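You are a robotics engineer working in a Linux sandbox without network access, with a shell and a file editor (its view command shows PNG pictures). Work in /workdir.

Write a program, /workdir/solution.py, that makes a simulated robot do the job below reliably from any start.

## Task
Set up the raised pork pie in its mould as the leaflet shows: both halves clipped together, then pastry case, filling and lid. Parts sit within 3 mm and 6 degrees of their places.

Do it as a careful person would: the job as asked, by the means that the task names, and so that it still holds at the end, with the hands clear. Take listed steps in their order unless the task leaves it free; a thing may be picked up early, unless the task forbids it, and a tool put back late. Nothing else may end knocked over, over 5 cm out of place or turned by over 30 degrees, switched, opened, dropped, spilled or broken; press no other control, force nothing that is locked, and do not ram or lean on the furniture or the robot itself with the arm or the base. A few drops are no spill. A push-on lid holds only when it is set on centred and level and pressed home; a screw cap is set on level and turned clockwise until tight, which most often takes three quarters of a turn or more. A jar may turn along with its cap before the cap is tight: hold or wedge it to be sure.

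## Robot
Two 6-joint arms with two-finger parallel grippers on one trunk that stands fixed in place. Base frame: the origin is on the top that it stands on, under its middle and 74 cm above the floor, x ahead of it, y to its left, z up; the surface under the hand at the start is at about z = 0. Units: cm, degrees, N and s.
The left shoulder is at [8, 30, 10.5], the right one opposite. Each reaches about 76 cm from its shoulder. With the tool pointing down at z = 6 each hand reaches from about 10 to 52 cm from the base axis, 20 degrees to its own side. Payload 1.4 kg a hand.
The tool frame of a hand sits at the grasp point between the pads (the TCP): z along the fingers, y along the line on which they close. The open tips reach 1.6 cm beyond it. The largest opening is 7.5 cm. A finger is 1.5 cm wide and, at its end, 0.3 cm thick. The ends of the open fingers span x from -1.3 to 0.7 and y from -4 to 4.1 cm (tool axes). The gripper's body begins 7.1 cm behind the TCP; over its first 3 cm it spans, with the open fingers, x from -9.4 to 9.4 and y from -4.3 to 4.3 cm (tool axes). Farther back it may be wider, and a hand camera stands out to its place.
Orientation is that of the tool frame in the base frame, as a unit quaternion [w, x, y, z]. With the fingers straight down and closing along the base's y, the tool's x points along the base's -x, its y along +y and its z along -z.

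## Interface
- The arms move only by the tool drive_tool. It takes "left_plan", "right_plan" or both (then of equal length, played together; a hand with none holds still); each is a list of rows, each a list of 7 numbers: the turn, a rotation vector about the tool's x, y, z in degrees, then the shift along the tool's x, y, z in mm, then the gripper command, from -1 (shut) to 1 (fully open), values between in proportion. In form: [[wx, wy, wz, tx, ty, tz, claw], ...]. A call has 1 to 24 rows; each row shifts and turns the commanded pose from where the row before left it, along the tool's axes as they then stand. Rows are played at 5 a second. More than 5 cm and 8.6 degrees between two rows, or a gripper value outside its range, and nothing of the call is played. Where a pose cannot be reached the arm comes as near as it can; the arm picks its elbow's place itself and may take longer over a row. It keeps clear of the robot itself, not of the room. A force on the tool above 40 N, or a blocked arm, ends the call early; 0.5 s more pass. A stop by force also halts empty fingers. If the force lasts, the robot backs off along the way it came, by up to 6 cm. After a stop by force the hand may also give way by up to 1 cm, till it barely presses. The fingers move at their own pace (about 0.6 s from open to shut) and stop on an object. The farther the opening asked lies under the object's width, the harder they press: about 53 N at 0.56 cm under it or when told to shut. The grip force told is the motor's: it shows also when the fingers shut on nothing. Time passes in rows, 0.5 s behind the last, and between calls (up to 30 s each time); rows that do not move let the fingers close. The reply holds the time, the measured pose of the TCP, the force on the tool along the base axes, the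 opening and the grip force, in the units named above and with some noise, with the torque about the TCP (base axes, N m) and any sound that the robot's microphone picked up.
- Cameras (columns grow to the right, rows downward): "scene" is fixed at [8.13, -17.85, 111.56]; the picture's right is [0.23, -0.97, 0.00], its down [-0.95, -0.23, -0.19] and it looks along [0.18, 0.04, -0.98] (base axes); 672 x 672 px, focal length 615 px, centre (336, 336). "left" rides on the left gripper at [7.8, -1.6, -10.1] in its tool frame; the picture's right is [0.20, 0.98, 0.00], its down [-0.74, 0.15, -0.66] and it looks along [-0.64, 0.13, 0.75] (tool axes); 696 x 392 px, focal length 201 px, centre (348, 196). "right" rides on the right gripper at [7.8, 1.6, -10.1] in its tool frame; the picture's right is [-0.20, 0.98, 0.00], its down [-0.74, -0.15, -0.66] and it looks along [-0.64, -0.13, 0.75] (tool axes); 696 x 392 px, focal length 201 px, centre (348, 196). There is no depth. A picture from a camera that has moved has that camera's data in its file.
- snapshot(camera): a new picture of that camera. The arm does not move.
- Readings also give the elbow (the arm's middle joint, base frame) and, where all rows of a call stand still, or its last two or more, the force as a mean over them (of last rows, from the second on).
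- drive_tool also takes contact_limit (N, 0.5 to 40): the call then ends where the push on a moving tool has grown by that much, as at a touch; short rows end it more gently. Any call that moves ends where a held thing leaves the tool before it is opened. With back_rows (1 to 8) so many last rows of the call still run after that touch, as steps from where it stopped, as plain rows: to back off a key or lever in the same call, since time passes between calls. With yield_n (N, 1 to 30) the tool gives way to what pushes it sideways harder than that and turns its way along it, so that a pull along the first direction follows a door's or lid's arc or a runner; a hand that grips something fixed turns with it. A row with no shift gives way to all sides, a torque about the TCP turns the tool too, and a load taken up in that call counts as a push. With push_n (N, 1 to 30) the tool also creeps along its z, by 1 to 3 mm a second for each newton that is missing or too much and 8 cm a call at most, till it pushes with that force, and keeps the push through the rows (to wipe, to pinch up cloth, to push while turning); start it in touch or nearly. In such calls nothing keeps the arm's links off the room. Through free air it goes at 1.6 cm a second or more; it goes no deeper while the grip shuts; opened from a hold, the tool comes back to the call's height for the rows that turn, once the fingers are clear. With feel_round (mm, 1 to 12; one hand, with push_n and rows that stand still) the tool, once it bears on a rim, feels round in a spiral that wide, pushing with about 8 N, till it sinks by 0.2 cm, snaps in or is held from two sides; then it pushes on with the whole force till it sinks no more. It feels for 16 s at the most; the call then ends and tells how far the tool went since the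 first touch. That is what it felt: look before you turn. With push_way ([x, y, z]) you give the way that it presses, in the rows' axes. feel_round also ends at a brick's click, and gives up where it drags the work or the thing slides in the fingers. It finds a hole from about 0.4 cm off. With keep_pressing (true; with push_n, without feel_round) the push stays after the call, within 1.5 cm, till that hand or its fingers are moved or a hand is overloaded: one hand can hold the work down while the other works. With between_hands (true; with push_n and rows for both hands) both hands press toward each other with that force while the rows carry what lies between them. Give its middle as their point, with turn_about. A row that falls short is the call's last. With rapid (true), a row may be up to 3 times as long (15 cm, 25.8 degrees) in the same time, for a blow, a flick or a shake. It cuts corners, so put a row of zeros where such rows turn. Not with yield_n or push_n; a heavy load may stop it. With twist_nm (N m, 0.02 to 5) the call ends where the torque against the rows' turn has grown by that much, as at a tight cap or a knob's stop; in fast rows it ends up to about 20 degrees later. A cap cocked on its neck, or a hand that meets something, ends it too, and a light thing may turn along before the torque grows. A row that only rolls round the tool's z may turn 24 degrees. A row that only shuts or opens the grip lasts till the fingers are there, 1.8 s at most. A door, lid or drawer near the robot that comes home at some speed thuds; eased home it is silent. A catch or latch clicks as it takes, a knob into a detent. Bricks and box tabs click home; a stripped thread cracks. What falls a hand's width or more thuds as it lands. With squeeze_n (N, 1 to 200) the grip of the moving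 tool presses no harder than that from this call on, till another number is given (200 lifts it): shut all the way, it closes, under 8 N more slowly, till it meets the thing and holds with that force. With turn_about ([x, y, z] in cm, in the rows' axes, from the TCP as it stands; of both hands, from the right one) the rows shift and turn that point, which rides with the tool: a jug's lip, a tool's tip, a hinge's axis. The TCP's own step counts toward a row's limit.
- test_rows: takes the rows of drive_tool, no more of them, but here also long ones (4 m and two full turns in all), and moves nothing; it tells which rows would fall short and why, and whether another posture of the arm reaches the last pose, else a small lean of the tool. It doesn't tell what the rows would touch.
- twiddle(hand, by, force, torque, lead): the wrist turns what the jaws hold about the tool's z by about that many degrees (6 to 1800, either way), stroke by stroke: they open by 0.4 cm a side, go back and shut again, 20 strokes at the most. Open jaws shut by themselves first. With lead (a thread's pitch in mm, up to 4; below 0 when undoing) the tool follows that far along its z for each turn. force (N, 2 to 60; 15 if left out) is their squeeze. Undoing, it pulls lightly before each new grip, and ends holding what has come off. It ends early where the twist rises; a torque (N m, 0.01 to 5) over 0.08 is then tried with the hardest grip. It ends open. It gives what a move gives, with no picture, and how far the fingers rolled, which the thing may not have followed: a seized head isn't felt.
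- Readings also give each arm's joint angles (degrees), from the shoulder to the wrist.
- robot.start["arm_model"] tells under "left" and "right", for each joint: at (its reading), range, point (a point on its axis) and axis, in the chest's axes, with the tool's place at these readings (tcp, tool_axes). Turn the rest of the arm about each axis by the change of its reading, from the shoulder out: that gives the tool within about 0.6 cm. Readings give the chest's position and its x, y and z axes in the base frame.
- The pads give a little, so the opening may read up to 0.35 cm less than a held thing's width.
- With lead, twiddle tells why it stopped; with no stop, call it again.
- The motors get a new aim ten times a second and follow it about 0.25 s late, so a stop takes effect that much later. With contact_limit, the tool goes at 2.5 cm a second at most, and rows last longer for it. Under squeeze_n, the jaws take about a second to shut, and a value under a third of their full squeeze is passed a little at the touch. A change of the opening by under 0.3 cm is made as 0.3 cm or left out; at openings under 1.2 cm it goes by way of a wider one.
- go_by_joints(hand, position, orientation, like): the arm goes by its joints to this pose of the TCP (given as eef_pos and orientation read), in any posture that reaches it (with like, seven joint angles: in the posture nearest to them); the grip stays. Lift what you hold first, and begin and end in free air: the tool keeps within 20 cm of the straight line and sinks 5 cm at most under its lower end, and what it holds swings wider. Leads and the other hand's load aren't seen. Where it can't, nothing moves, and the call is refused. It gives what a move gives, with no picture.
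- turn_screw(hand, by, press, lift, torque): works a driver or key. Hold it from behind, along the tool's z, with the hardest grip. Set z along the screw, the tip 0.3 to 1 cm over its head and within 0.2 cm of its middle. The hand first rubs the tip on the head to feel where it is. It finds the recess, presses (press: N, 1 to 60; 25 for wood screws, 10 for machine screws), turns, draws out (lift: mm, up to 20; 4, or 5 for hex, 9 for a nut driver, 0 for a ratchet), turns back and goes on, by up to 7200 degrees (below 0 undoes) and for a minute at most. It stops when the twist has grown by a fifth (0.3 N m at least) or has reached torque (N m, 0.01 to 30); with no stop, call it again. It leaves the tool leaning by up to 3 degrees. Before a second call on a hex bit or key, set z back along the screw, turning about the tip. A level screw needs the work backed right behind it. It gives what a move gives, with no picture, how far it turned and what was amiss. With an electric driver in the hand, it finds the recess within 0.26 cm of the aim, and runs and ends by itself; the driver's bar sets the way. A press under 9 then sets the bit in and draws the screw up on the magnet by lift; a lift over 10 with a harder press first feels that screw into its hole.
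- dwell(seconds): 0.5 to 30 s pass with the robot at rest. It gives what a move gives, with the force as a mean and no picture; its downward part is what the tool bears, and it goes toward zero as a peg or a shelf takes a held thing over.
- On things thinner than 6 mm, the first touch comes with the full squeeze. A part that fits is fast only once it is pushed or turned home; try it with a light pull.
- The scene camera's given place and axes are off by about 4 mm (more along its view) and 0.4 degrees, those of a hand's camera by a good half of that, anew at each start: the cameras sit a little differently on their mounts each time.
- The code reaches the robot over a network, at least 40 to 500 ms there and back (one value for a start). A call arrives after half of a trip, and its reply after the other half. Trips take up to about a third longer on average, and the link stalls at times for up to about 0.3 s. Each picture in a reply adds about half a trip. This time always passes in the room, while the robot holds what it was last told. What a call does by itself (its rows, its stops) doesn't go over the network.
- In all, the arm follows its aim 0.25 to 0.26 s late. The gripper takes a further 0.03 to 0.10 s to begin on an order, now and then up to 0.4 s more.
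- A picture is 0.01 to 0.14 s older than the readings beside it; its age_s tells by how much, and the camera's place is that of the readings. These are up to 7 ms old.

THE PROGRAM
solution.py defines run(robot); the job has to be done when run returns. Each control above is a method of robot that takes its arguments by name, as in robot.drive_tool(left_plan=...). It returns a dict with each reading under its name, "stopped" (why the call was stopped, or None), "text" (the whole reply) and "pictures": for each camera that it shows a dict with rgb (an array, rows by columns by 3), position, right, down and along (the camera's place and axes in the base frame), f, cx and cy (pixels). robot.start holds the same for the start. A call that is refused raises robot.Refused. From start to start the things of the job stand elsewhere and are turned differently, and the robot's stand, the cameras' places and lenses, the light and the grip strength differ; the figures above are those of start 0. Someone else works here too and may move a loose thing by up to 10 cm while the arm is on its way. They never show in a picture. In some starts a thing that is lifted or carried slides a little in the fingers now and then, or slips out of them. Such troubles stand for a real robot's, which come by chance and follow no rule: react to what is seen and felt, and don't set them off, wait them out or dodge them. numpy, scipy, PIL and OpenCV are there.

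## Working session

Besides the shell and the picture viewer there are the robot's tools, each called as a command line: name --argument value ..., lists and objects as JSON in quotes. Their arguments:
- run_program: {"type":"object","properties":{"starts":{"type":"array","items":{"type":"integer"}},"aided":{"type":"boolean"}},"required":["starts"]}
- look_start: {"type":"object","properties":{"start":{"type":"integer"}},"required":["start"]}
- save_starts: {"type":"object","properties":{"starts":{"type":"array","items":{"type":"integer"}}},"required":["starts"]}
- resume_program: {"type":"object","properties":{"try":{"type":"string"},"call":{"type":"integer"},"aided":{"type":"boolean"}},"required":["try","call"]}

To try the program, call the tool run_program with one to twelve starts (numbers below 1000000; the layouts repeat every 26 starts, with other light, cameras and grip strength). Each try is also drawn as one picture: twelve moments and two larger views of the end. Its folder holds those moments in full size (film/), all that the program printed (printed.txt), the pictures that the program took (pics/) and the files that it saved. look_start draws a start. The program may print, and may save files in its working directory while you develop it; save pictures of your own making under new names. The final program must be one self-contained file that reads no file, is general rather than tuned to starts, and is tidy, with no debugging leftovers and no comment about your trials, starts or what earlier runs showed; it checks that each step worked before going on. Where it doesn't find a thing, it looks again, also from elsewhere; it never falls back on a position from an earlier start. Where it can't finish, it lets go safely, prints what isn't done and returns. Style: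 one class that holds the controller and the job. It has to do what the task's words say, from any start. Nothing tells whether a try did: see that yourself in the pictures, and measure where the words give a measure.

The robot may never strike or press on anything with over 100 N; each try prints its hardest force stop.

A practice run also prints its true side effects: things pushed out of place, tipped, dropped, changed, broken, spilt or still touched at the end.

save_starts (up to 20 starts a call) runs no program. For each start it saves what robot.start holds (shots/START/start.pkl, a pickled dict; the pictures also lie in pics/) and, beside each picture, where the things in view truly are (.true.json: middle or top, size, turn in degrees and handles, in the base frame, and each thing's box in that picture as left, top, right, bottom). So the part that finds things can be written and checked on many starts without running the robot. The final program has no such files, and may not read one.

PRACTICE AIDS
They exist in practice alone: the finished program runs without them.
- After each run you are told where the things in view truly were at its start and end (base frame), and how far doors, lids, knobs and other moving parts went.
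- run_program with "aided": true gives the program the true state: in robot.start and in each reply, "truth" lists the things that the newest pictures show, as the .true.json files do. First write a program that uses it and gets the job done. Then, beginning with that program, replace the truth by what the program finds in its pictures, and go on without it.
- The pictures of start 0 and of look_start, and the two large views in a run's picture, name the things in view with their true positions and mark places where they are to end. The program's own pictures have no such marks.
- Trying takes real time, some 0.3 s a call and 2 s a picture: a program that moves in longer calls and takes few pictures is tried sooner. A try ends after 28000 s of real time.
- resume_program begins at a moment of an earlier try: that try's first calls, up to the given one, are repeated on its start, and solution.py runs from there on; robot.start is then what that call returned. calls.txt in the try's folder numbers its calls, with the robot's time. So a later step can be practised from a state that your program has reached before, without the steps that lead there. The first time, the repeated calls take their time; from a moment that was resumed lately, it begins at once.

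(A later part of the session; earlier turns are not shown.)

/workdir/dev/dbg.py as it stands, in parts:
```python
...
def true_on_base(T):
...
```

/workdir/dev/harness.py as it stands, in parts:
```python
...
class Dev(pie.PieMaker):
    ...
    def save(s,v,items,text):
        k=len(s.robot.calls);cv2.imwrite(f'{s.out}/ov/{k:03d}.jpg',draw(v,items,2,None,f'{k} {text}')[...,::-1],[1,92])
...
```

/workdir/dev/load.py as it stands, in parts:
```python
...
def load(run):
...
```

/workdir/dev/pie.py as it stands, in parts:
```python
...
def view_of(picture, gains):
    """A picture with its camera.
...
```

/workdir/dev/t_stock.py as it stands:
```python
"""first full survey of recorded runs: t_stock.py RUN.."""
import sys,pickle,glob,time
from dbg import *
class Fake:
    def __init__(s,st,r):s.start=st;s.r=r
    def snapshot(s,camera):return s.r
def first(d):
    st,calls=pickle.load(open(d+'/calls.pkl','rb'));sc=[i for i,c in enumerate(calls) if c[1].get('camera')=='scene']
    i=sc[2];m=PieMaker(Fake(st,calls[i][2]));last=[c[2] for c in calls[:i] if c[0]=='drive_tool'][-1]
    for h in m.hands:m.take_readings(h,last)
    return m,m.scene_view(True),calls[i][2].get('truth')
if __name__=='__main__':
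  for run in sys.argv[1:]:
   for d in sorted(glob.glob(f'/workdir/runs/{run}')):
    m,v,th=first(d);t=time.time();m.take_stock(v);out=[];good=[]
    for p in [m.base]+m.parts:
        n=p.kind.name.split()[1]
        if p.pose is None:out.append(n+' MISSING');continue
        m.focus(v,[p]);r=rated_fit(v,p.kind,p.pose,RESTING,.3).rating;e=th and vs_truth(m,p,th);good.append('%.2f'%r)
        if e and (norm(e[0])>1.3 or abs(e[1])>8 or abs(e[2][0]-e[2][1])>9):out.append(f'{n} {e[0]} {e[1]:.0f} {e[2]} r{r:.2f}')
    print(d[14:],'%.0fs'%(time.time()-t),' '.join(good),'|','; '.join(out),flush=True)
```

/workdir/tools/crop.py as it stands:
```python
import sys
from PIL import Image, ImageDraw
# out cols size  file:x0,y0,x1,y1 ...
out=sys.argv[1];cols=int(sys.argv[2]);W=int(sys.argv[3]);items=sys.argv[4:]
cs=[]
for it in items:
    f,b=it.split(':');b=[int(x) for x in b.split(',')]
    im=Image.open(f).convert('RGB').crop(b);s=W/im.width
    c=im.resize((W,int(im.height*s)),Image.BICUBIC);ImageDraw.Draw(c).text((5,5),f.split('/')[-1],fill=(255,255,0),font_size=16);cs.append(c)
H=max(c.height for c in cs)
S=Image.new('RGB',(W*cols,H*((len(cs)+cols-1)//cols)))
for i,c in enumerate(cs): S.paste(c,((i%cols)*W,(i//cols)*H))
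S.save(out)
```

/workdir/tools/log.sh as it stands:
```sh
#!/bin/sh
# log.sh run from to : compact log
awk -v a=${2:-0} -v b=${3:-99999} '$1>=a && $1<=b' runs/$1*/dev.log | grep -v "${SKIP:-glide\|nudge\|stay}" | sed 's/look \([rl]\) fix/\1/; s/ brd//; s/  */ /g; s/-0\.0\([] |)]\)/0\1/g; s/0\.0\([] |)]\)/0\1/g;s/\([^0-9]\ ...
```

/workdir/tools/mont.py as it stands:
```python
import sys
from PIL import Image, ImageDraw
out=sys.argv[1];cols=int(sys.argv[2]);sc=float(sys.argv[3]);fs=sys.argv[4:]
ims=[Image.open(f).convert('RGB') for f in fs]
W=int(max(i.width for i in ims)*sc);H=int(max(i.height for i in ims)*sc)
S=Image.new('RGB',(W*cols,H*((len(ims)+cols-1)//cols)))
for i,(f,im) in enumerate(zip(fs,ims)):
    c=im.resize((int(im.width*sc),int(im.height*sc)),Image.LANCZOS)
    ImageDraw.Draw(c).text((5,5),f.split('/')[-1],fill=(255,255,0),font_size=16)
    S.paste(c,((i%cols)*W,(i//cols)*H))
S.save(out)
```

View /tmp/m.png

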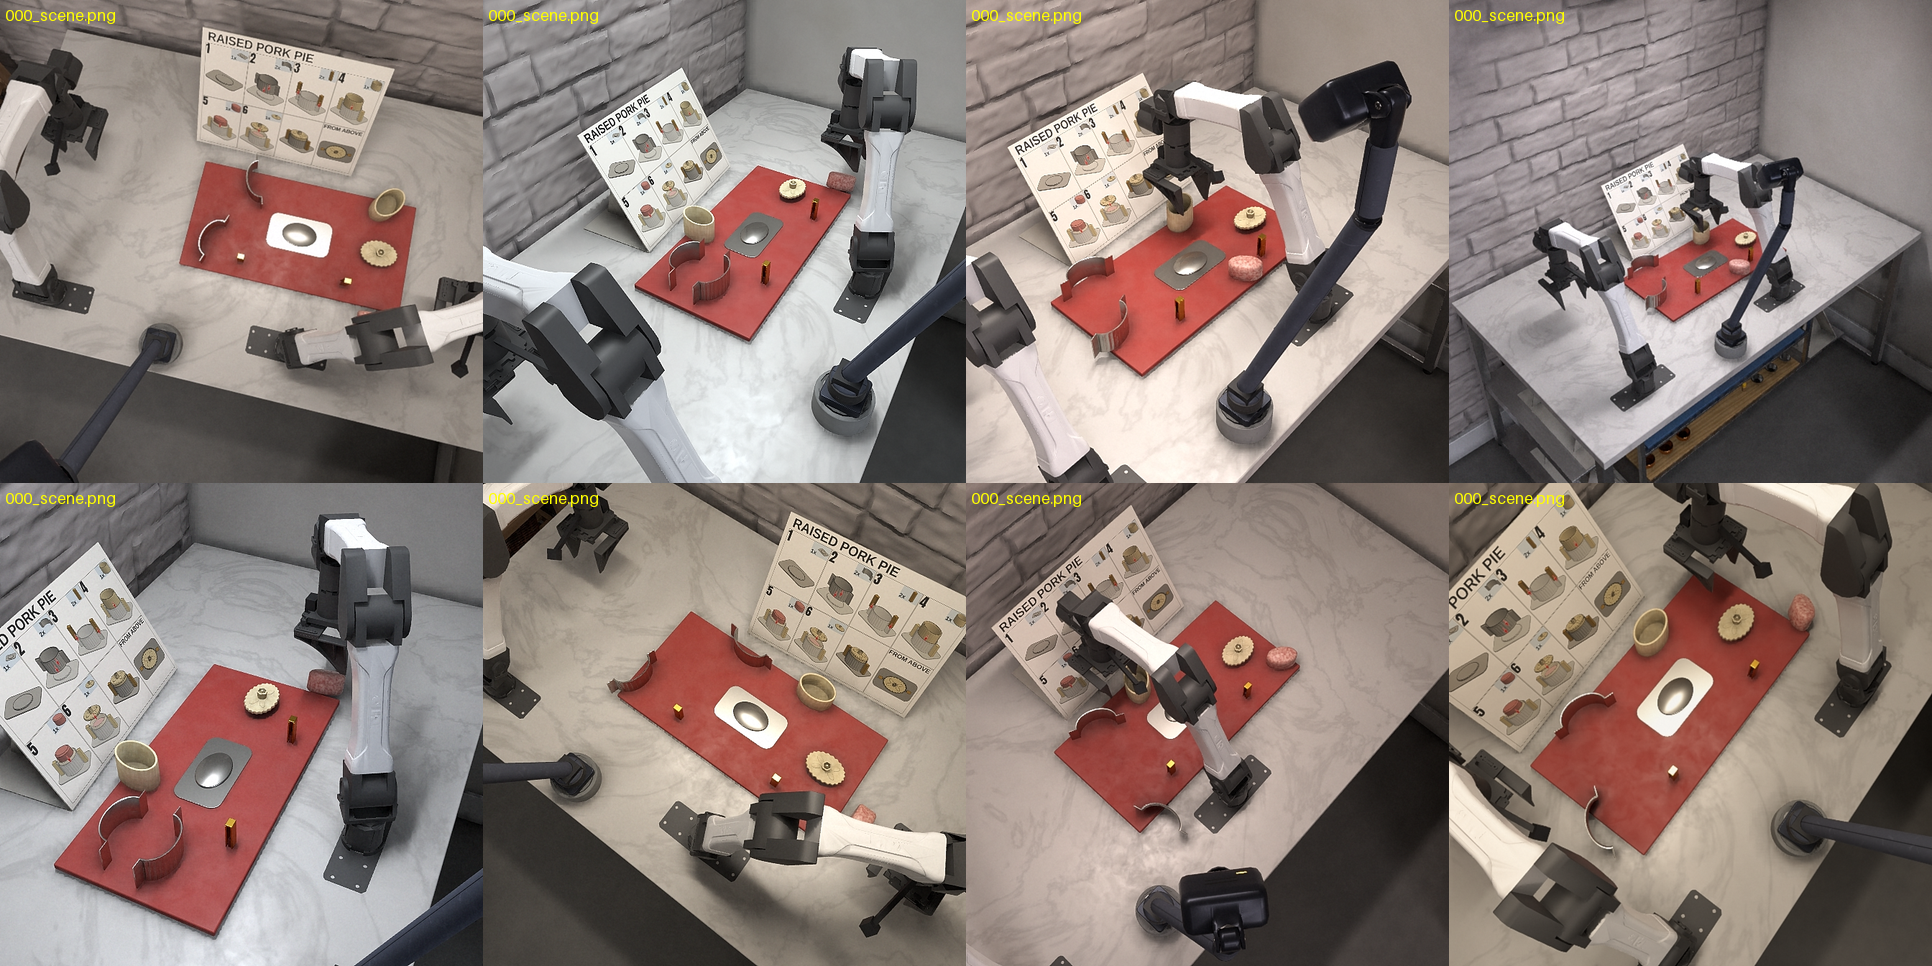

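```bash
cd /workdir/dev; export OMP_NUM_THREADS=1; cat > /tmp/a.py <<'E'
import sys,pickle,json,glob;sys.path.insert(0,'/workdir/dev')
from t_stock import *
for n,pts in ((3,[(575/1.4,745/1.4),(840/1.4,455/1.4),(870/1.4,250/1.4),(750/1.4,270/1.4)]),(12,[((1250-966)/.72,385/.72),((1368-966)/.72,222/.72),((1380-966)/.72,100/.72),((1310-966)/.72,115/.72)])):
    st=pickle.load(open(f'/workdir/shots/{n}/start.pkl','rb'));v=view_of(st['pictures']['scene'],np.ones(3,np.float32))
    for q in pts:
        r=v.pose[:3,:3]@np.r_[(np.array(q)-v.centre)/v.focal,1];print(n,v.pose[:3,3]-r*v.pose[1,3]/r[1])
E
python3 /tmp/a.py; cd ..; python3 tools/mont.py /tmp/m.png 1 1 runs/026_start1/ov/310.jpg runs/026_start1/ov/304.jpg; tools/log.sh 026_start10 0 296 | cut -c1-190 | sed -n '18,130p'
```

```text
3 [-0.7   0.   11.84]
3 [-16.43   0.    55.74]
3 [-15.16   0.    68.98]
3 [-8.9  -0.   64.89]
12 [-1.79  0.   12.69]
12 [-16.69   0.    55.18]
12 [-15.39   0.    69.93]
12 [-7.5   0.   65.23]
 37 SEATED half False s.45 .27 1.0 [.24 .01 .30|0 0 -1.0] TRUE hal(.1 -.05 0 -1/0)
 37 SETBACK the mould half is .3 cm and 1 degrees off its place
 42 stock
 42 take half right 2.4 [-.68 3.20 4.58|0 -10 0] [ 5. -. 118. 64. 10. 96.]
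 45 r .63 .84
 45 inspect half .44 [.05 -.03 1.80|0 0 -1.5] e(.1 0 0 -1 0/0)
 46 r .03 .84 base .70/.9[.04 -.02 .1] e(0 0 -.1 0 0/0)
 46 SEATED half True s.46 .04 1.6 [-.00 -.00 .30|.1 -.1 -1.6] TRUE hal(.1 -.05 0 -1/0)
 49 stock
 49 take half right 2.4 [-.68 3.20 4.58|0 -10 0] [ 16. 21. 93. 64. -10. -82.]
 53 r .51 .78
 53 inspect half .40 [-6.71 15.35 1.50|0 0 -172.4] e(-.1 .1 0 -0 0/0)
 53 take half right 2.4 [-.68 3.20 4.58|0 -10 0] [ 17. 21. 93. 64. -10. -81.]
 55 r .06 .77 half .42/.8[-6.63 15.34 -172.6] e(-.1 0 0 -1 0/0)
 57 r .08 .81 half .41/.8[-6.59 15.39 -173.3] e(-.1 0 0 -1 0/0)
 59 r .06 .75 half .42/.8[-6.54 15.38 -173.1] e(-.1 -.1 0 -1 0/0)
 60 fingers 0 -> .26 53.6 N
 61 SETBACK a move was stopped: stopped in row 13 (right hand): the held thing left the tool; the commanded pose is now the measured one
 62 fingers 1.2 -> 1.21 0 N
 67 stock
 67 take half right 2.7 [.94 3.20 4.50|0 0 180] [10. 20. 96. 64. . 93.]
 70 r .17 .78
 70 inspect half .47 [-5.55 15.06 1.50|0 0 -174.0] e(-.1 -.7 0 0 0/0)
 70 take half right 2.7 [.94 3.20 4.50|0 0 180] [ 9. 20. 96. 64. -. 92.]
 72 r .28 .76 half .48/.8[-5.60 14.98 -173.2] e(-.2 -.7 0 1 0/0)
 74 r .09 .81 half .47/.8[-5.65 15.07 -172.5] e(-.1 -.7 0 2 0/0)
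 75 r .02 .80 half .47/.8[-5.66 15.08 -172.4] e(-.1 -.7 0 2 0/0)
 76 fingers 0 -> .32 53.9 N
 78 r .02 .75 held .42 at [-5.61 14.91 2.56|-.1 -1.5 -170.7] e(0 -.8 -.1 0 1/0) Fz-.8 SLID[.00 .00 -.00|0 0 0]
 81 r .59 .85 held .42 at [-.63 -1.24 7.69|-.4 -1.0 178.6] e(-.1 .1 .2 1 1/2) Fz-.4 SLID[-.00 -.00 .00|0 0 0] base .66/.7[.19 -.02 .1] half .48/.9[-.01 -.01 -1.8]
 83 r .08 .84 held .43 at [.07 -1.22 6.68|-.4 -.1 178.0] e(-.1 .2 .2 -1 0/1) Fz-1.1 SLID[.00 -.00 .00|0 0 0] base .64/.7[.16 -.05 .1] half .46/.9[-.01 -.01 -1.9]
 85 r .11 .86 held .35 at [.15 -.90 .79|-.1 2.5 178.7] e(-.1 .2 .2 -0 2/1) Fz-.9 SLID[-.00 .00 .00|0 0 0] base .60/.5[.12 -.05 -.1] half .46/1.0[-.02 -.01 -2.1]
 87 r .05 .86 held .35 at [.03 -.75 .75|.4 1.9 179.0] e(0 .2 .2 -1 1/1) Fz-1.0 SLID[-.00 -.00 .00|0 0 0] base .61/.5[.11 -.10 -.1] half .45/1.0[-.02 -.00 -2.2]
 91 r .09 .86 held .41 at [-.06 -.12 .79|.8 0 179.1] e(-.1 .3 .2 0 1/1) Fz.5 SLID[-.00 -.00 .00|0 0 0] base .66/.5[.07 -.09 0] half .46/.8[-.01 .01 -2.0]
 93 r .03 .86 held .39 at [-.05 -.13 .74|1.0 -.1 178.7] e(-.1 .2 .2 -0 1/1) Fz-.2 SLID[-.00 -.00 .00|0 0 0] base .67/.5[.00 -.13 0] half .44/.8[-.01 .02 -2.0]
 95 r .11 .86 held .39 at [-.09 -.09 .73|1.2 -.2 178.5] e(-.1 .2 .2 -0 1/1) Fz.4 SLID[.00 -.00 .00|0 0 0] base .67/.5[-.00 -.15 0] half .47/.8[-.01 .03 -2.1]
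 97 fingers 1.52 -> 1.51 .1 N
 99 r .12 .85 base .62/.7[-.01 -.16 .1] e(-.2 0 -.1 0 0/0)
 99 SEATED half True s.38 .20 2.6 [.20 .16 .30|-.1 -.1 177.4] TRUE hal(.2 .55 0 -1/0) hal(.3 .35 .3 -1/4)
102 stock
102 take clip right 3.6 [.61 -.00 5.38|15.7 0 179.3] [ 52. -13. 128. 57. -6. -35.]
106 r 1.16 .82
106 inspect clip .44 [-13.11 -9.40 1.50|0 0 .4] e(.1 .1 0 0 0/0)
106 take clip right 3.6 [.61 -.00 5.38|15.7 0 179.3] [ 52. -13. 128. 57. -6. -38.]
108 r .14 .82 clip .40/1.0[-13.20 -9.39 -1.0] e(.1 .2 0 -1 0/0)
110 r .08 .83 clip .44/1.0[-13.18 -9.40 -2.2] e(.1 .2 0 -2 0/0)
112 r .03 .82 clip .41/1.0[-13.22 -9.38 -3.0] e(.1 .2 0 -3 0/0)
113 fingers 0 -> 1.14 53.7 N
115 r .08 .82 held .53 at [-13.37 -9.08 2.73|.1 .3 -1.5] e(0 .2 -.2 1 0/0) Fz-1.0 SLID[.04 .00 .25|0 0 0]
118 r .89 .85 held .45 at [7.00 -1.08 7.05|.6 1.0 -2.2] e(-.1 .3 -.3 1 1/1) Fz-.1 SLID[-.00 .00 .00|0 0 0] base .72/.8[-.07 .02 0] half .27/.4[-.02 .02 -2.2] half .32/.6[.19 .17 177.5]
120 r .07 .85 held .40 at [6.46 -.02 6.88|.2 .2 -2.9] e(0 .1 -.2 0 0/1) Fz-1.0 SLID[-.00 .00 -.00|0 0 0] base .71/.8[-.10 -.02 0] half .29/.3[-.02 .02 -2.3] half .27/.7[.19 .19 177.5]
122 r .11 .84 held .44 at [6.43 -.29 6.16|1.2 -.2 -1.8] e(-.1 .2 -.2 1 1/1) Fz-.4 SLID[.00 .00 -.00|0 0 0] base .69/.8[-.06 -.01 0] half .25/.2[-.02 .02 -2.3] half .29/.6[.19 .19 177.5]
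124 r .07 .84 held .45 at [6.49 -.01 6.23|2.3 -.3 -2.1] e(-.1 .2 -.3 1 2/1) Fz-1.1 SLID[-.00 .00 -.00|0 0 0] base .68/.8[-.06 -.03 0] half .25/.2[-.02 .02 -2.3] half .29/.7[.19 .20 177.5]
126 r .09 .86 held .44 at [6.49 -.15 5.27|.1 -.3 -1.8] e(-.2 .2 -.2 0 0/1) Fz3.1 SLID[.00 -.00 -.00|0 0 0] base .68/.8[-.11 -.06 0] half .24/.1[-.02 .02 -2.3] half .31/.6[.18 .21 177.7]
128 r .13 .84 held .44 at [6.50 -.15 5.98|2.0 -.4 -2.1] e(-.1 .2 -.3 1 2/1) Fz.2 SLID[-.00 .00 -.00|0 0 0] base .68/.8[-.18 -.09 0] half .29/.2[-.02 .03 -2.1] half .32/.6[.18 .21 177.8]
130 r .08 .84 held .40 at [6.50 -.24 5.26|.2 -.4 -1.9] e(-.3 .2 -.2 0 0/1) Fz4.2 SLID[-.00 .00 -.00|0 0 0] base .65/.8[-.23 -.12 0] half .30/.1[-.02 .03 -2.1] half .32/.6[.18 .22 177.9]
132 r .05 .82 held .42 at [6.52 -.22 5.87|2.1 -.5 -1.9] e(-.2 .2 -.2 0 2/1) Fz.4 SLID[-.00 -.00 -.00|0 0 0] base .66/.8[-.27 -.14 -.1] half .18/.3[-.02 .03 -2.1] half .30/.6[.18 .22 177.8]
135 r .05 .84 held .45 at [6.52 -.15 5.94|2.1 -.4 -2.1] e(-.2 .2 -.3 -0 2/1) Fz-1.0 SLID[-.00 -.00 .00|0 0 0] base .68/.8[-.28 -.15 0] half .26/.2[-.01 .03 -2.1] half .33/.6[.18 .22 177.9]
137 r .13 .83 held .45 at [6.49 .05 6.07|2.3 -.3 -2.0] e(-.3 .2 -.3 -0 2/1) Fz-.5 SLID[-.00 -.00 .00|0 0 0] base .69/.8[-.34 -.15 0] half .17/.2[-.01 .03 -2.1] half .33/.7[.18 .22 178.0]
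139 r .08 .85 held .43 at [6.54 -.08 5.50|.4 -.4 -2.2] e(-.2 .3 0 1 1/1) Fz2.5 SLID[-.05 -.00 -.30|0 0 0] base .65/.8[-.41 -.17 0] half .32/.2[-.01 .04 -1.9] half .30/.6[.18 .22 178.0]
141 r .05 .84 held .49 at [6.56 .02 5.84|1.8 -.3 -2.0] e(-.3 .3 -.3 -0 2/0) Fz-.3 SLID[.04 .00 .25|0 0 0] base .69/.8[-.41 -.19 -.1] half .29/.1[-.01 .04 -2.0] half .30/.6[.18 .22 178.0]
143 r .09 .83 held .46 at [6.39 .06 6.03|2.4 -.1 -1.9] e(-.3 .2 -.3 0 2/1) Fz-.2 SLID[-.00 .00 .00|0 0 0] base .66/.8[-.46 -.17 0] half .25/.1[-.01 .04 -2.0] half .31/.7[.18 .22 178.0]
145 r .11 .83 held .44 at [6.37 -.06 5.28|.2 .2 -2.0] e(-.3 .2 -.2 0 0/2) Fz4.2 SLID[.00 .00 .00|0 0 0] base .65/.8[-.55 -.19 0] half .20/.1[-.01 .04 -2.0] half .30/.6[.18 .23 178.0]
147 r .11 .82 held .45 at [6.36 .01 5.85|2.1 -.1 -1.8] e(-.3 .3 -.2 0 2/0) Fz0 SLID[-.00 -.00 .00|0 0 0] base .67/.8[-.57 -.20 0] half .34/.2[-.00 .05 -1.8] half .34/.6[.18 .22 178.1]
149 r .04 .82 held .47 at [6.52 .03 6.20|2.8 -.4 -1.9] e(-.3 .3 -.3 0 3/1) Fz.6 SLID[-.00 .00 .00|0 0 0] base .66/.8[-.66 -.20 0] half .27/.1[-.01 .05 -1.8] half .31/.7[.18 .22 178.1]
151 r .12 .84 held .44 at [6.49 -.14 5.27|.4 -.3 -1.8] e(-.4 .3 -.2 0 0/2) Fz4.3 SLID[-.00 -.00 .00|0 0 0] base .64/.8[-.74 -.22 0] half .23/.1[-.01 .05 -1.8] half .35/.6[.18 .23 178.2]
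153 r .10 .83 held .49 at [6.46 -.08 5.72|2.3 -.3 -1.9] e(-.3 .4 -.3 0 2/0) Fz-.7 SLID[-.00 -.00 .00|0 0 0] base .67/.8[-.75 -.26 0] half .30/.2[.00 .05 -1.7] half .40/.6[.18 .22 178.3]
156 r .06 .82 held .47 at [6.53 -.02 6.26|3.6 -.4 -1.6] e(-.3 .3 -.2 0 4/2) Fz-.2 SLID[-.00 -.00 .00|0 0 0] base .65/.8[-.79 -.26 -.1] half .26/.2[.00 .05 -1.6] half .34/.7[.17 .22 178.4]
158 r .09 .82 held .47 at [6.48 -.08 6.02|3.1 -.4 -1.7] e(-.3 .3 -.3 0 3/1) Fz-.6 SLID[-.00 .00 .00|0 0 0] base .67/.8[-.84 -.27 0] half .32/.1[.01 .06 -1.6] half .39/.6[.17 .22 178.5]
160 r .12 .84 held .47 at [6.55 -.08 4.88|.2 -.1 -1.5] e(-.3 .3 -.2 1 0/2) Fz-.2 SLID[.00 .00 .00|0 0 0] base .64/.8[-.94 -.31 -.1] half .21/.1[.01 .06 -1.6] half .38/.5[.18 .21 178.3]
162 r .05 .82 held .37 at [6.53 .11 3.27|-.2 0 -.9] e(-.2 .3 -.2 1 0/2) Fz-.4 SLID[-.00 .00 .00|0 0 0] base .59/.7[-.96 -.33 -.2] half .40/.1[.01 .06 -1.6] half .37/.4[.18 .21 178.2]
164 r .08 .82 held .46 at [6.43 .13 1.82|.4 -.1 -1.4] e(-.2 .3 -.3 1 0/1) Fz.4 SLID[-.00 .00 .00|0 0 0] base .62/.7[-.96 -.30 -.1] half .35/.1[.01 .06 -1.6] half .46/.3[.19 .20 178.1]
166 r .09 .83 held .34 at [7.42 .08 .61|.4 -12.1 -1.8] e(-.1 -.1 0 0 12/1) Fz-.5 SLID[-.23 .00 -.38|0 12.0 0] base .58/.7[-.94 -.31 0] half .20/.0[.01 .06 -1.6] half .55/.1[.19 .19 178.1]
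168 r .25 .80 held .29 at [6.50 .32 .52|.9 3.4 .2] e(-.1 -.1 .1 0 4/12) Fz-.5 SLID[.05 .00 .04|0 -4.0 0] base .51/.7[-1.06 -.27 .1] half .28/.1[.01 .06 -1.6] half .17/.2[.19 .19 178.1]
170 r .09 .83 held .39 at [6.40 .20 .52|.2 -.5 -.5] e(-.2 -.1 .1 0 1/7) Fz-.1 SLID[-.00 -.00 .00|0 0 0] base .55/.7[-1.10 -.27 .1] half .15/.1[.01 .06 -1.6] half .21/.2[.19 .19 178.1]
174 r .07 .83 held .37 at [6.42 .06 .51|-.7 -.6 -2.9] e(-.1 -.1 .1 0 1/7) Fz.4 SLID[-.00 -.00 .00|0 0 0] base .56/.7[-1.07 -.27 .1] half .14/.1[.01 .06 -1.6] half .15/.2[.19 .19 178.1]
176 fingers 2.4 -> 2.45 0 N
178 r .07 .80 base .58/.7[-1.02 -.24 0] e(-.2 1.0 -.1 -0 0/0)
178 SEATED clip True s.34 .14 2.5 [6.02 -.03 .30|0 0 2.5] TRUE hal(0 .55 0 -3/0) hal(0 -.15 0 3/0) cli(-.25 .2 0 -3/0)
182 stock
182 take clip right 2.9 [-.61 .00 5.38|0 -10 0] [-38. -24. 135. 63. 8. 50.]
185 r .60 .80
185 inspect clip .36 [13.00 -9.51 1.50|0 0 -2.1] e(0 0 0 -2 0/0)
185 take clip right 2.9 [-.61 .00 5.38|0 -10 0] [-38. -24. 135. 63. 8. 53.]
187 r .15 .79 clip .41/1.0[12.93 -9.49 -.8] e(0 .1 0 -1 0/0)
189 r .10 .76 clip .34/1.0[12.95 -9.50 -.2] e(0 .1 0 -0 0/0)
192 r .04 .78 clip .39/1.0[12.93 -9.52 -.7] e(0 .1 0 -1 0/0)
193 fingers 0 -> 1.14 54.6 N
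195 r .17 .78 held .30 at [14.02 -9.15 2.99|.3 -.1 .8] e(0 .1 .1 -0 0/0) Fz-1.1 SLID[.00 -.00 .00|0 0 0]
200 r 1.00 .85 held .38 at [-8.24 -.14 6.50|-.7 -.2 177.4] e(0 -.1 .1 -1 0/1) Fz-1.2 SLID[.00 .00 .00|0 0 0] base .60/.3[-.07 .02 .2] half .15/.4[.01 .06 -1.6] half .14/.5[.19 .19 178.1]
202 r .10 .85 held .43 at [-6.22 .01 6.95|-.1 .5 178.4] e(-.1 -.2 .1 -1 0/1) Fz-.4 SLID[.00 .00 .00|0 0 0] base .50/.4[-.06 .03 .3] half .07/.5[.01 .06 -1.6] half .11/.5[.19 .19 178.1]
204 r .15 .86 held .38 at [-6.22 .30 6.18|.8 -1.2 178.0] e(.1 -.2 .1 -1 1/1) Fz.1 SLID[.00 -.00 .00|0 0 0] base .49/.4[-.03 .03 .5] half .18/.5[.01 .06 -1.6] half .07/.5[.19 .19 178.1]
206 r .08 .86 held .39 at [-6.38 .45 6.16|1.3 -1.4 176.2] e(0 -.2 .1 -1 1/1) Fz-.1 SLID[-.00 .00 .00|0 0 0] base .49/.4[-.01 .05 .4] half .18/.5[.01 .06 -1.6] half .10/.5[.19 .19 178.1]
208 r .08 .86 held .39 at [-6.21 .17 4.91|-1.0 3.3 176.5] e(.1 -.3 .1 -0 2/2) Fz-.3 SLID[.00 .00 .00|0 0 0] base .51/.4[-.00 .07 .3] half .18/.5[.01 .06 -1.6] half .05/.5[.19 .19 178.1]
210 r .14 .85 held .42 at [-6.18 .05 3.42|.3 .5 178.2] e(.1 -.2 .1 0 0/0) Fz-.1 SLID[.00 .00 .00|0 0 0] base .49/.3[.01 .08 .3] half .19/.5[.01 .06 -1.6] half .13/.5[.19 .19 178.1]
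212 r .05 .86 held .35 at [-6.17 .10 2.14|.1 -.7 178.3] e(0 -.2 .1 0 0/1) Fz1.4 SLID[.00 .00 .00|0 0 0] base .57/.3[.02 .08 .2] half .21/.5[.01 .06 -1.6] half .12/.5[.19 .19 178.1]
214 r .06 .85 held .33 at [-6.17 .17 2.13|.4 -1.2 178.0] e(0 -.2 .1 0 1/1) Fz15.1 SLID[-.00 .00 .00|0 0 0] base .61/.3[.05 .10 .3] half .16/.5[.01 .06 -1.6] half .12/.5[.19 .19 178.1]
214 SETBACK the mould clip sticks on its way down
218 r .47 .83 held .36 at [-24.15 8.63 2.12|-.2 .2 89.7] e(-.4 -.2 .5 -0 0/0) Fz-.2 SLID[.00 .00 .00|0 0 0]
220 r .12 .82 held .36 at [-24.15 8.59 .76|-.5 .8 89.4] e(-.3 -.1 .5 -0 1/0) Fz-1.0 SLID[.00 .00 .00|0 0 0]
222 fingers 2.4 -> 2.45 0 N
227 stock
227 take clip right 3.0 [-.48 .00 5.40|0 -20 0] [43. 25. 86. 54. 14. 42.]
231 r .27 .57
231 inspect clip .46 [-22.86 9.29 1.50|0 0 -92.7] e(.3 -1.3 0 178 0/0)
231 take clip right 5.0 [.61 -.00 5.38|15.7 0 179.3] [39. 32. 75. 65. 7. 41.]
233 r .15 .57 clip .45/1.0[-22.90 9.30 -92.5] e(.3 -1.3 0 178 0/0)
235 r .09 .51 clip .49/1.0[-22.91 9.33 -91.7] e(.3 -1.3 0 179 0/0)
237 r .12 .53 clip .45/1.0[-22.90 9.38 -91.4] e(.4 -1.3 0 180 0/0)
238 fingers 0 -> 1.14 54.0 N
240 r .01 .57 held .48 at [-23.04 9.41 3.04|.3 -.3 -93.3] e(.4 -1.2 .4 -179 0/0) Fz-1.2 SLID[-.05 -.00 -.30|0 0 0]
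243 r 1.04 .83 held .46 at [-7.12 .87 7.56|-1.3 -2.5 178.0] e(0 -.1 .1 -180 2/3) Fz0 SLID[-.00 -.00 .00|0 0 0] base .67/.8[.21 .02 .1] half .16/.6[.01 .06 -1.6] half .21/.3[.19 .19 178.1]
245 r .10 .83 held .36 at [-5.89 .22 7.04|.1 0 178.3] e(-.1 -.1 0 -180 0/3) Fz.5 SLID[-.00 .00 .00|0 0 0] base .65/.8[.07 .02 .1] half .19/.7[.01 .06 -1.6] half .18/.3[.19 .19 178.1]
```

View /tmp/m.png

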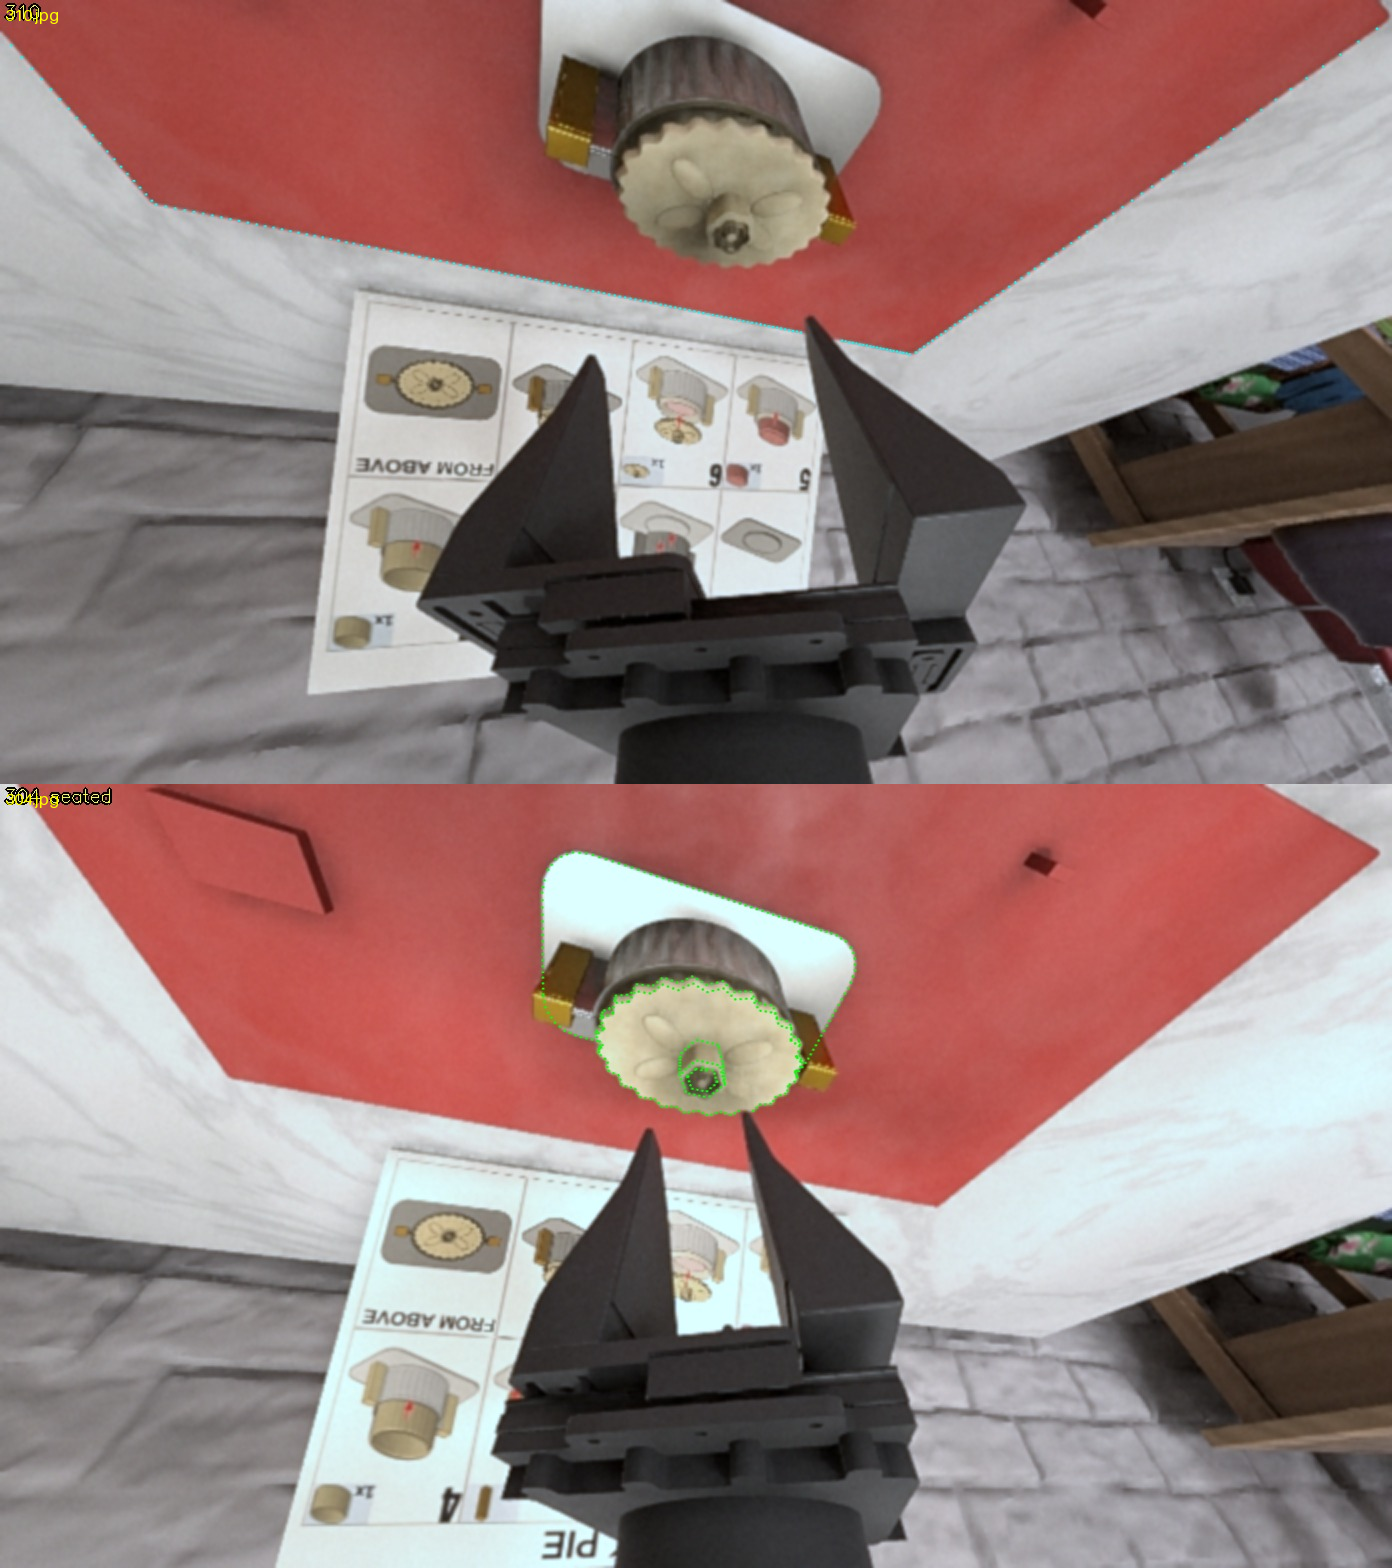

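```bash
cd /workdir/dev; export OMP_NUM_THREADS=1; cat > t_truth.py <<'E'
"""t_truth.py RUN from to: true places on the base, call by call"""
import sys,pickle,glob
from dbg import *
st,calls=pickle.load(open(f'/workdir/runs/{sys.argv[1]}/calls.pkl','rb'));last=None
for i in range(int(sys.argv[2]),int(sys.argv[3])+1):
    n,k,r=calls[i-1];T=r.get('truth');s=true_on_base(T);b=[t['centre'][:2]+[t['yaw']] for t in T or [] if 'base' in t['name']]
    if n=='snapshot':print(i,s,b)
    else:print(i,'  drive',r.get('right_force'),r.get('right_gripper_width'),r.get('right_eef_pos'),r.get('clock'))
E
python3 t_truth.py 026_start10 83 99; cd ..; awk '$1>=83 && $1<=99' runs/026_start10/dev.log | grep "nudge\|glide"; python3 tools/crop.py 2>&1 | head -3; cat tools/zoom.py
```

```text
83 hal(0.1 -0.05 0.0 -1/0) hal(0.2 -1.1 6.2 -1/1) [[29.0, -27.0, -90.0]]
84   drive [-1.7, -0.4, -0.9] 0.32 [25.05, -26.08, 6.93] 255.3
85 hal(0.1 -0.05 0.0 -1/0) hal(0.3 -0.75 0.3 -1/1) [[29.0, -27.0, -90.0]]
86   drive [0.5, 0.6, -1.0] 0.32 [25.16, -26.03, 6.88] 258.4
87 hal(0.1 -0.05 0.0 -1/0) hal(0.2 -0.65 0.3 0/1) [[29.0, -27.0, -90.0]]
88   drive [-1.5, 0.0, 2.9] 0.32 [25.14, -25.98, 6.7] 262.0
89   drive [0.6, 0.0, -0.1] 0.32 [25.2, -26.06, 6.86] 264.7
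90   drive [-0.1, 0.1, 0.5] 0.32 [25.77, -25.98, 6.8] 267.6
91 hal(0.1 -0.05 0.0 -1/0) hal(0.2 -0.05 0.3 -1/1) [[29.0, -27.0, -90.0]]
92   drive [0.0, -0.5, -0.2] 0.32 [25.76, -25.92, 6.77] 270.9
93 hal(0.1 0.05 0.0 -1/0) hal(0.1 -0.05 0.2 -1/1) [[29.0, -27.0, -90.0]]
94   drive [-0.5, -0.2, 0.4] 0.32 [25.86, -25.91, 6.76] 274.0
95 hal(0.1 0.05 0.0 -1/0) hal(0.1 0.05 0.2 -1/1) [[29.0, -27.0, -90.0]]
96   drive [-1.0, -0.6, 4.6] 0.32 [26.0, -26.07, 6.92] 277.4
97   drive [-0.4, -0.4, -0.1] 1.51 [26.03, -26.0, 6.84] 278.9
98   drive [-1.2, 0.2, -0.8] 1.51 [26.24, -26.03, 11.01] 282.5
99 hal(0.2 0.55 0.0 -1/0) hal(0.3 0.35 0.3 -1/4) [[29.0, -27.0, -90.0]]
 84   glide r 1 [ 25. -26.   7.] miss [-0.08 -0.08  0.04]
 86   nudge J4 -0.38(-0.09) J5 -0.45(+0.13) J6 0.00(-0.28)
 88   nudge J1 0.00(+0.18) J2 2.28(-1.10) J3 0.00(-0.41) J4 0.00(+0.35)
 89   nudge J2 -0.63(-0.34) J3 0.00(+0.26) J4 0.00(-0.28)
 90   nudge J2 0.00(+0.27) J4 -1.71(+0.46) J5 -0.33(+0.02) J6 0.28(+0.12)
 92   nudge J4 -0.70(+0.68) J5 0.07(-0.16) J6 0.43(-0.17)
 94   nudge J1 0.00(-0.17) J4 -0.98(+0.69) J5 0.12(-0.37) J6 0.03(+0.13)
 96   nudge J2 0.58(-0.93) J3 0.00(-0.22) J5 0.00(+0.39)
 98   glide r 1 [ 26. -26.  11.] miss [ 0.17 -0.02  0.15]
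Traceback (most recent call last):
  File "/workdir/tools/crop.py", line 4, in <module>
    out=sys.argv[1];cols=int(sys.argv[2]);W=int(sys.argv[3]);items=sys.argv[4:]
import sys,numpy as np,cv2
from PIL import Image,ImageDraw
# out cols width gamma file:x0,y0,x1,y1 ...
out=sys.argv[1];cols=int(sys.argv[2]);W=int(sys.argv[3]);g=float(sys.argv[4]);cs=[]
for it in sys.argv[5:]:
    f,b=it.split(':');b=[int(x) for x in b.split(',')]
    im=Image.open(f).convert('RGB').crop(b);im=Image.fromarray((255*(np.asarray(im)/255.)**g).astype(np.uint8));s=W/im.width
    c=im.resize((W,int(im.height*s)),Image.BICUBIC);ImageDraw.Draw(c).text((5,5),f.split('/')[-1],fill=(255,255,0),font_size=16);cs.append(c)
H=max(c.height for c in cs);S=Image.new('RGB',(W*cols,H*((len(cs)+cols-1)//cols)))
for i,c in enumerate(cs): S.paste(c,((i%cols)*W,(i//cols)*H))
S.save(out)
```

```bash
cd /workdir; python3 - <<'E'
from PIL import Image
ims=[Image.open(f'runs/026_start10/ov/{n:03d}.jpg').crop((380,60,1020,560)) for n in (85,91,95,99)]
S=Image.new('RGB',(1280,1000))
for i,m in enumerate(ims):S.paste(m,(i%2*640,i//2*500))
S.resize((1664,1300)).save('/tmp/m.png')
E
```

```text
(no output)
```

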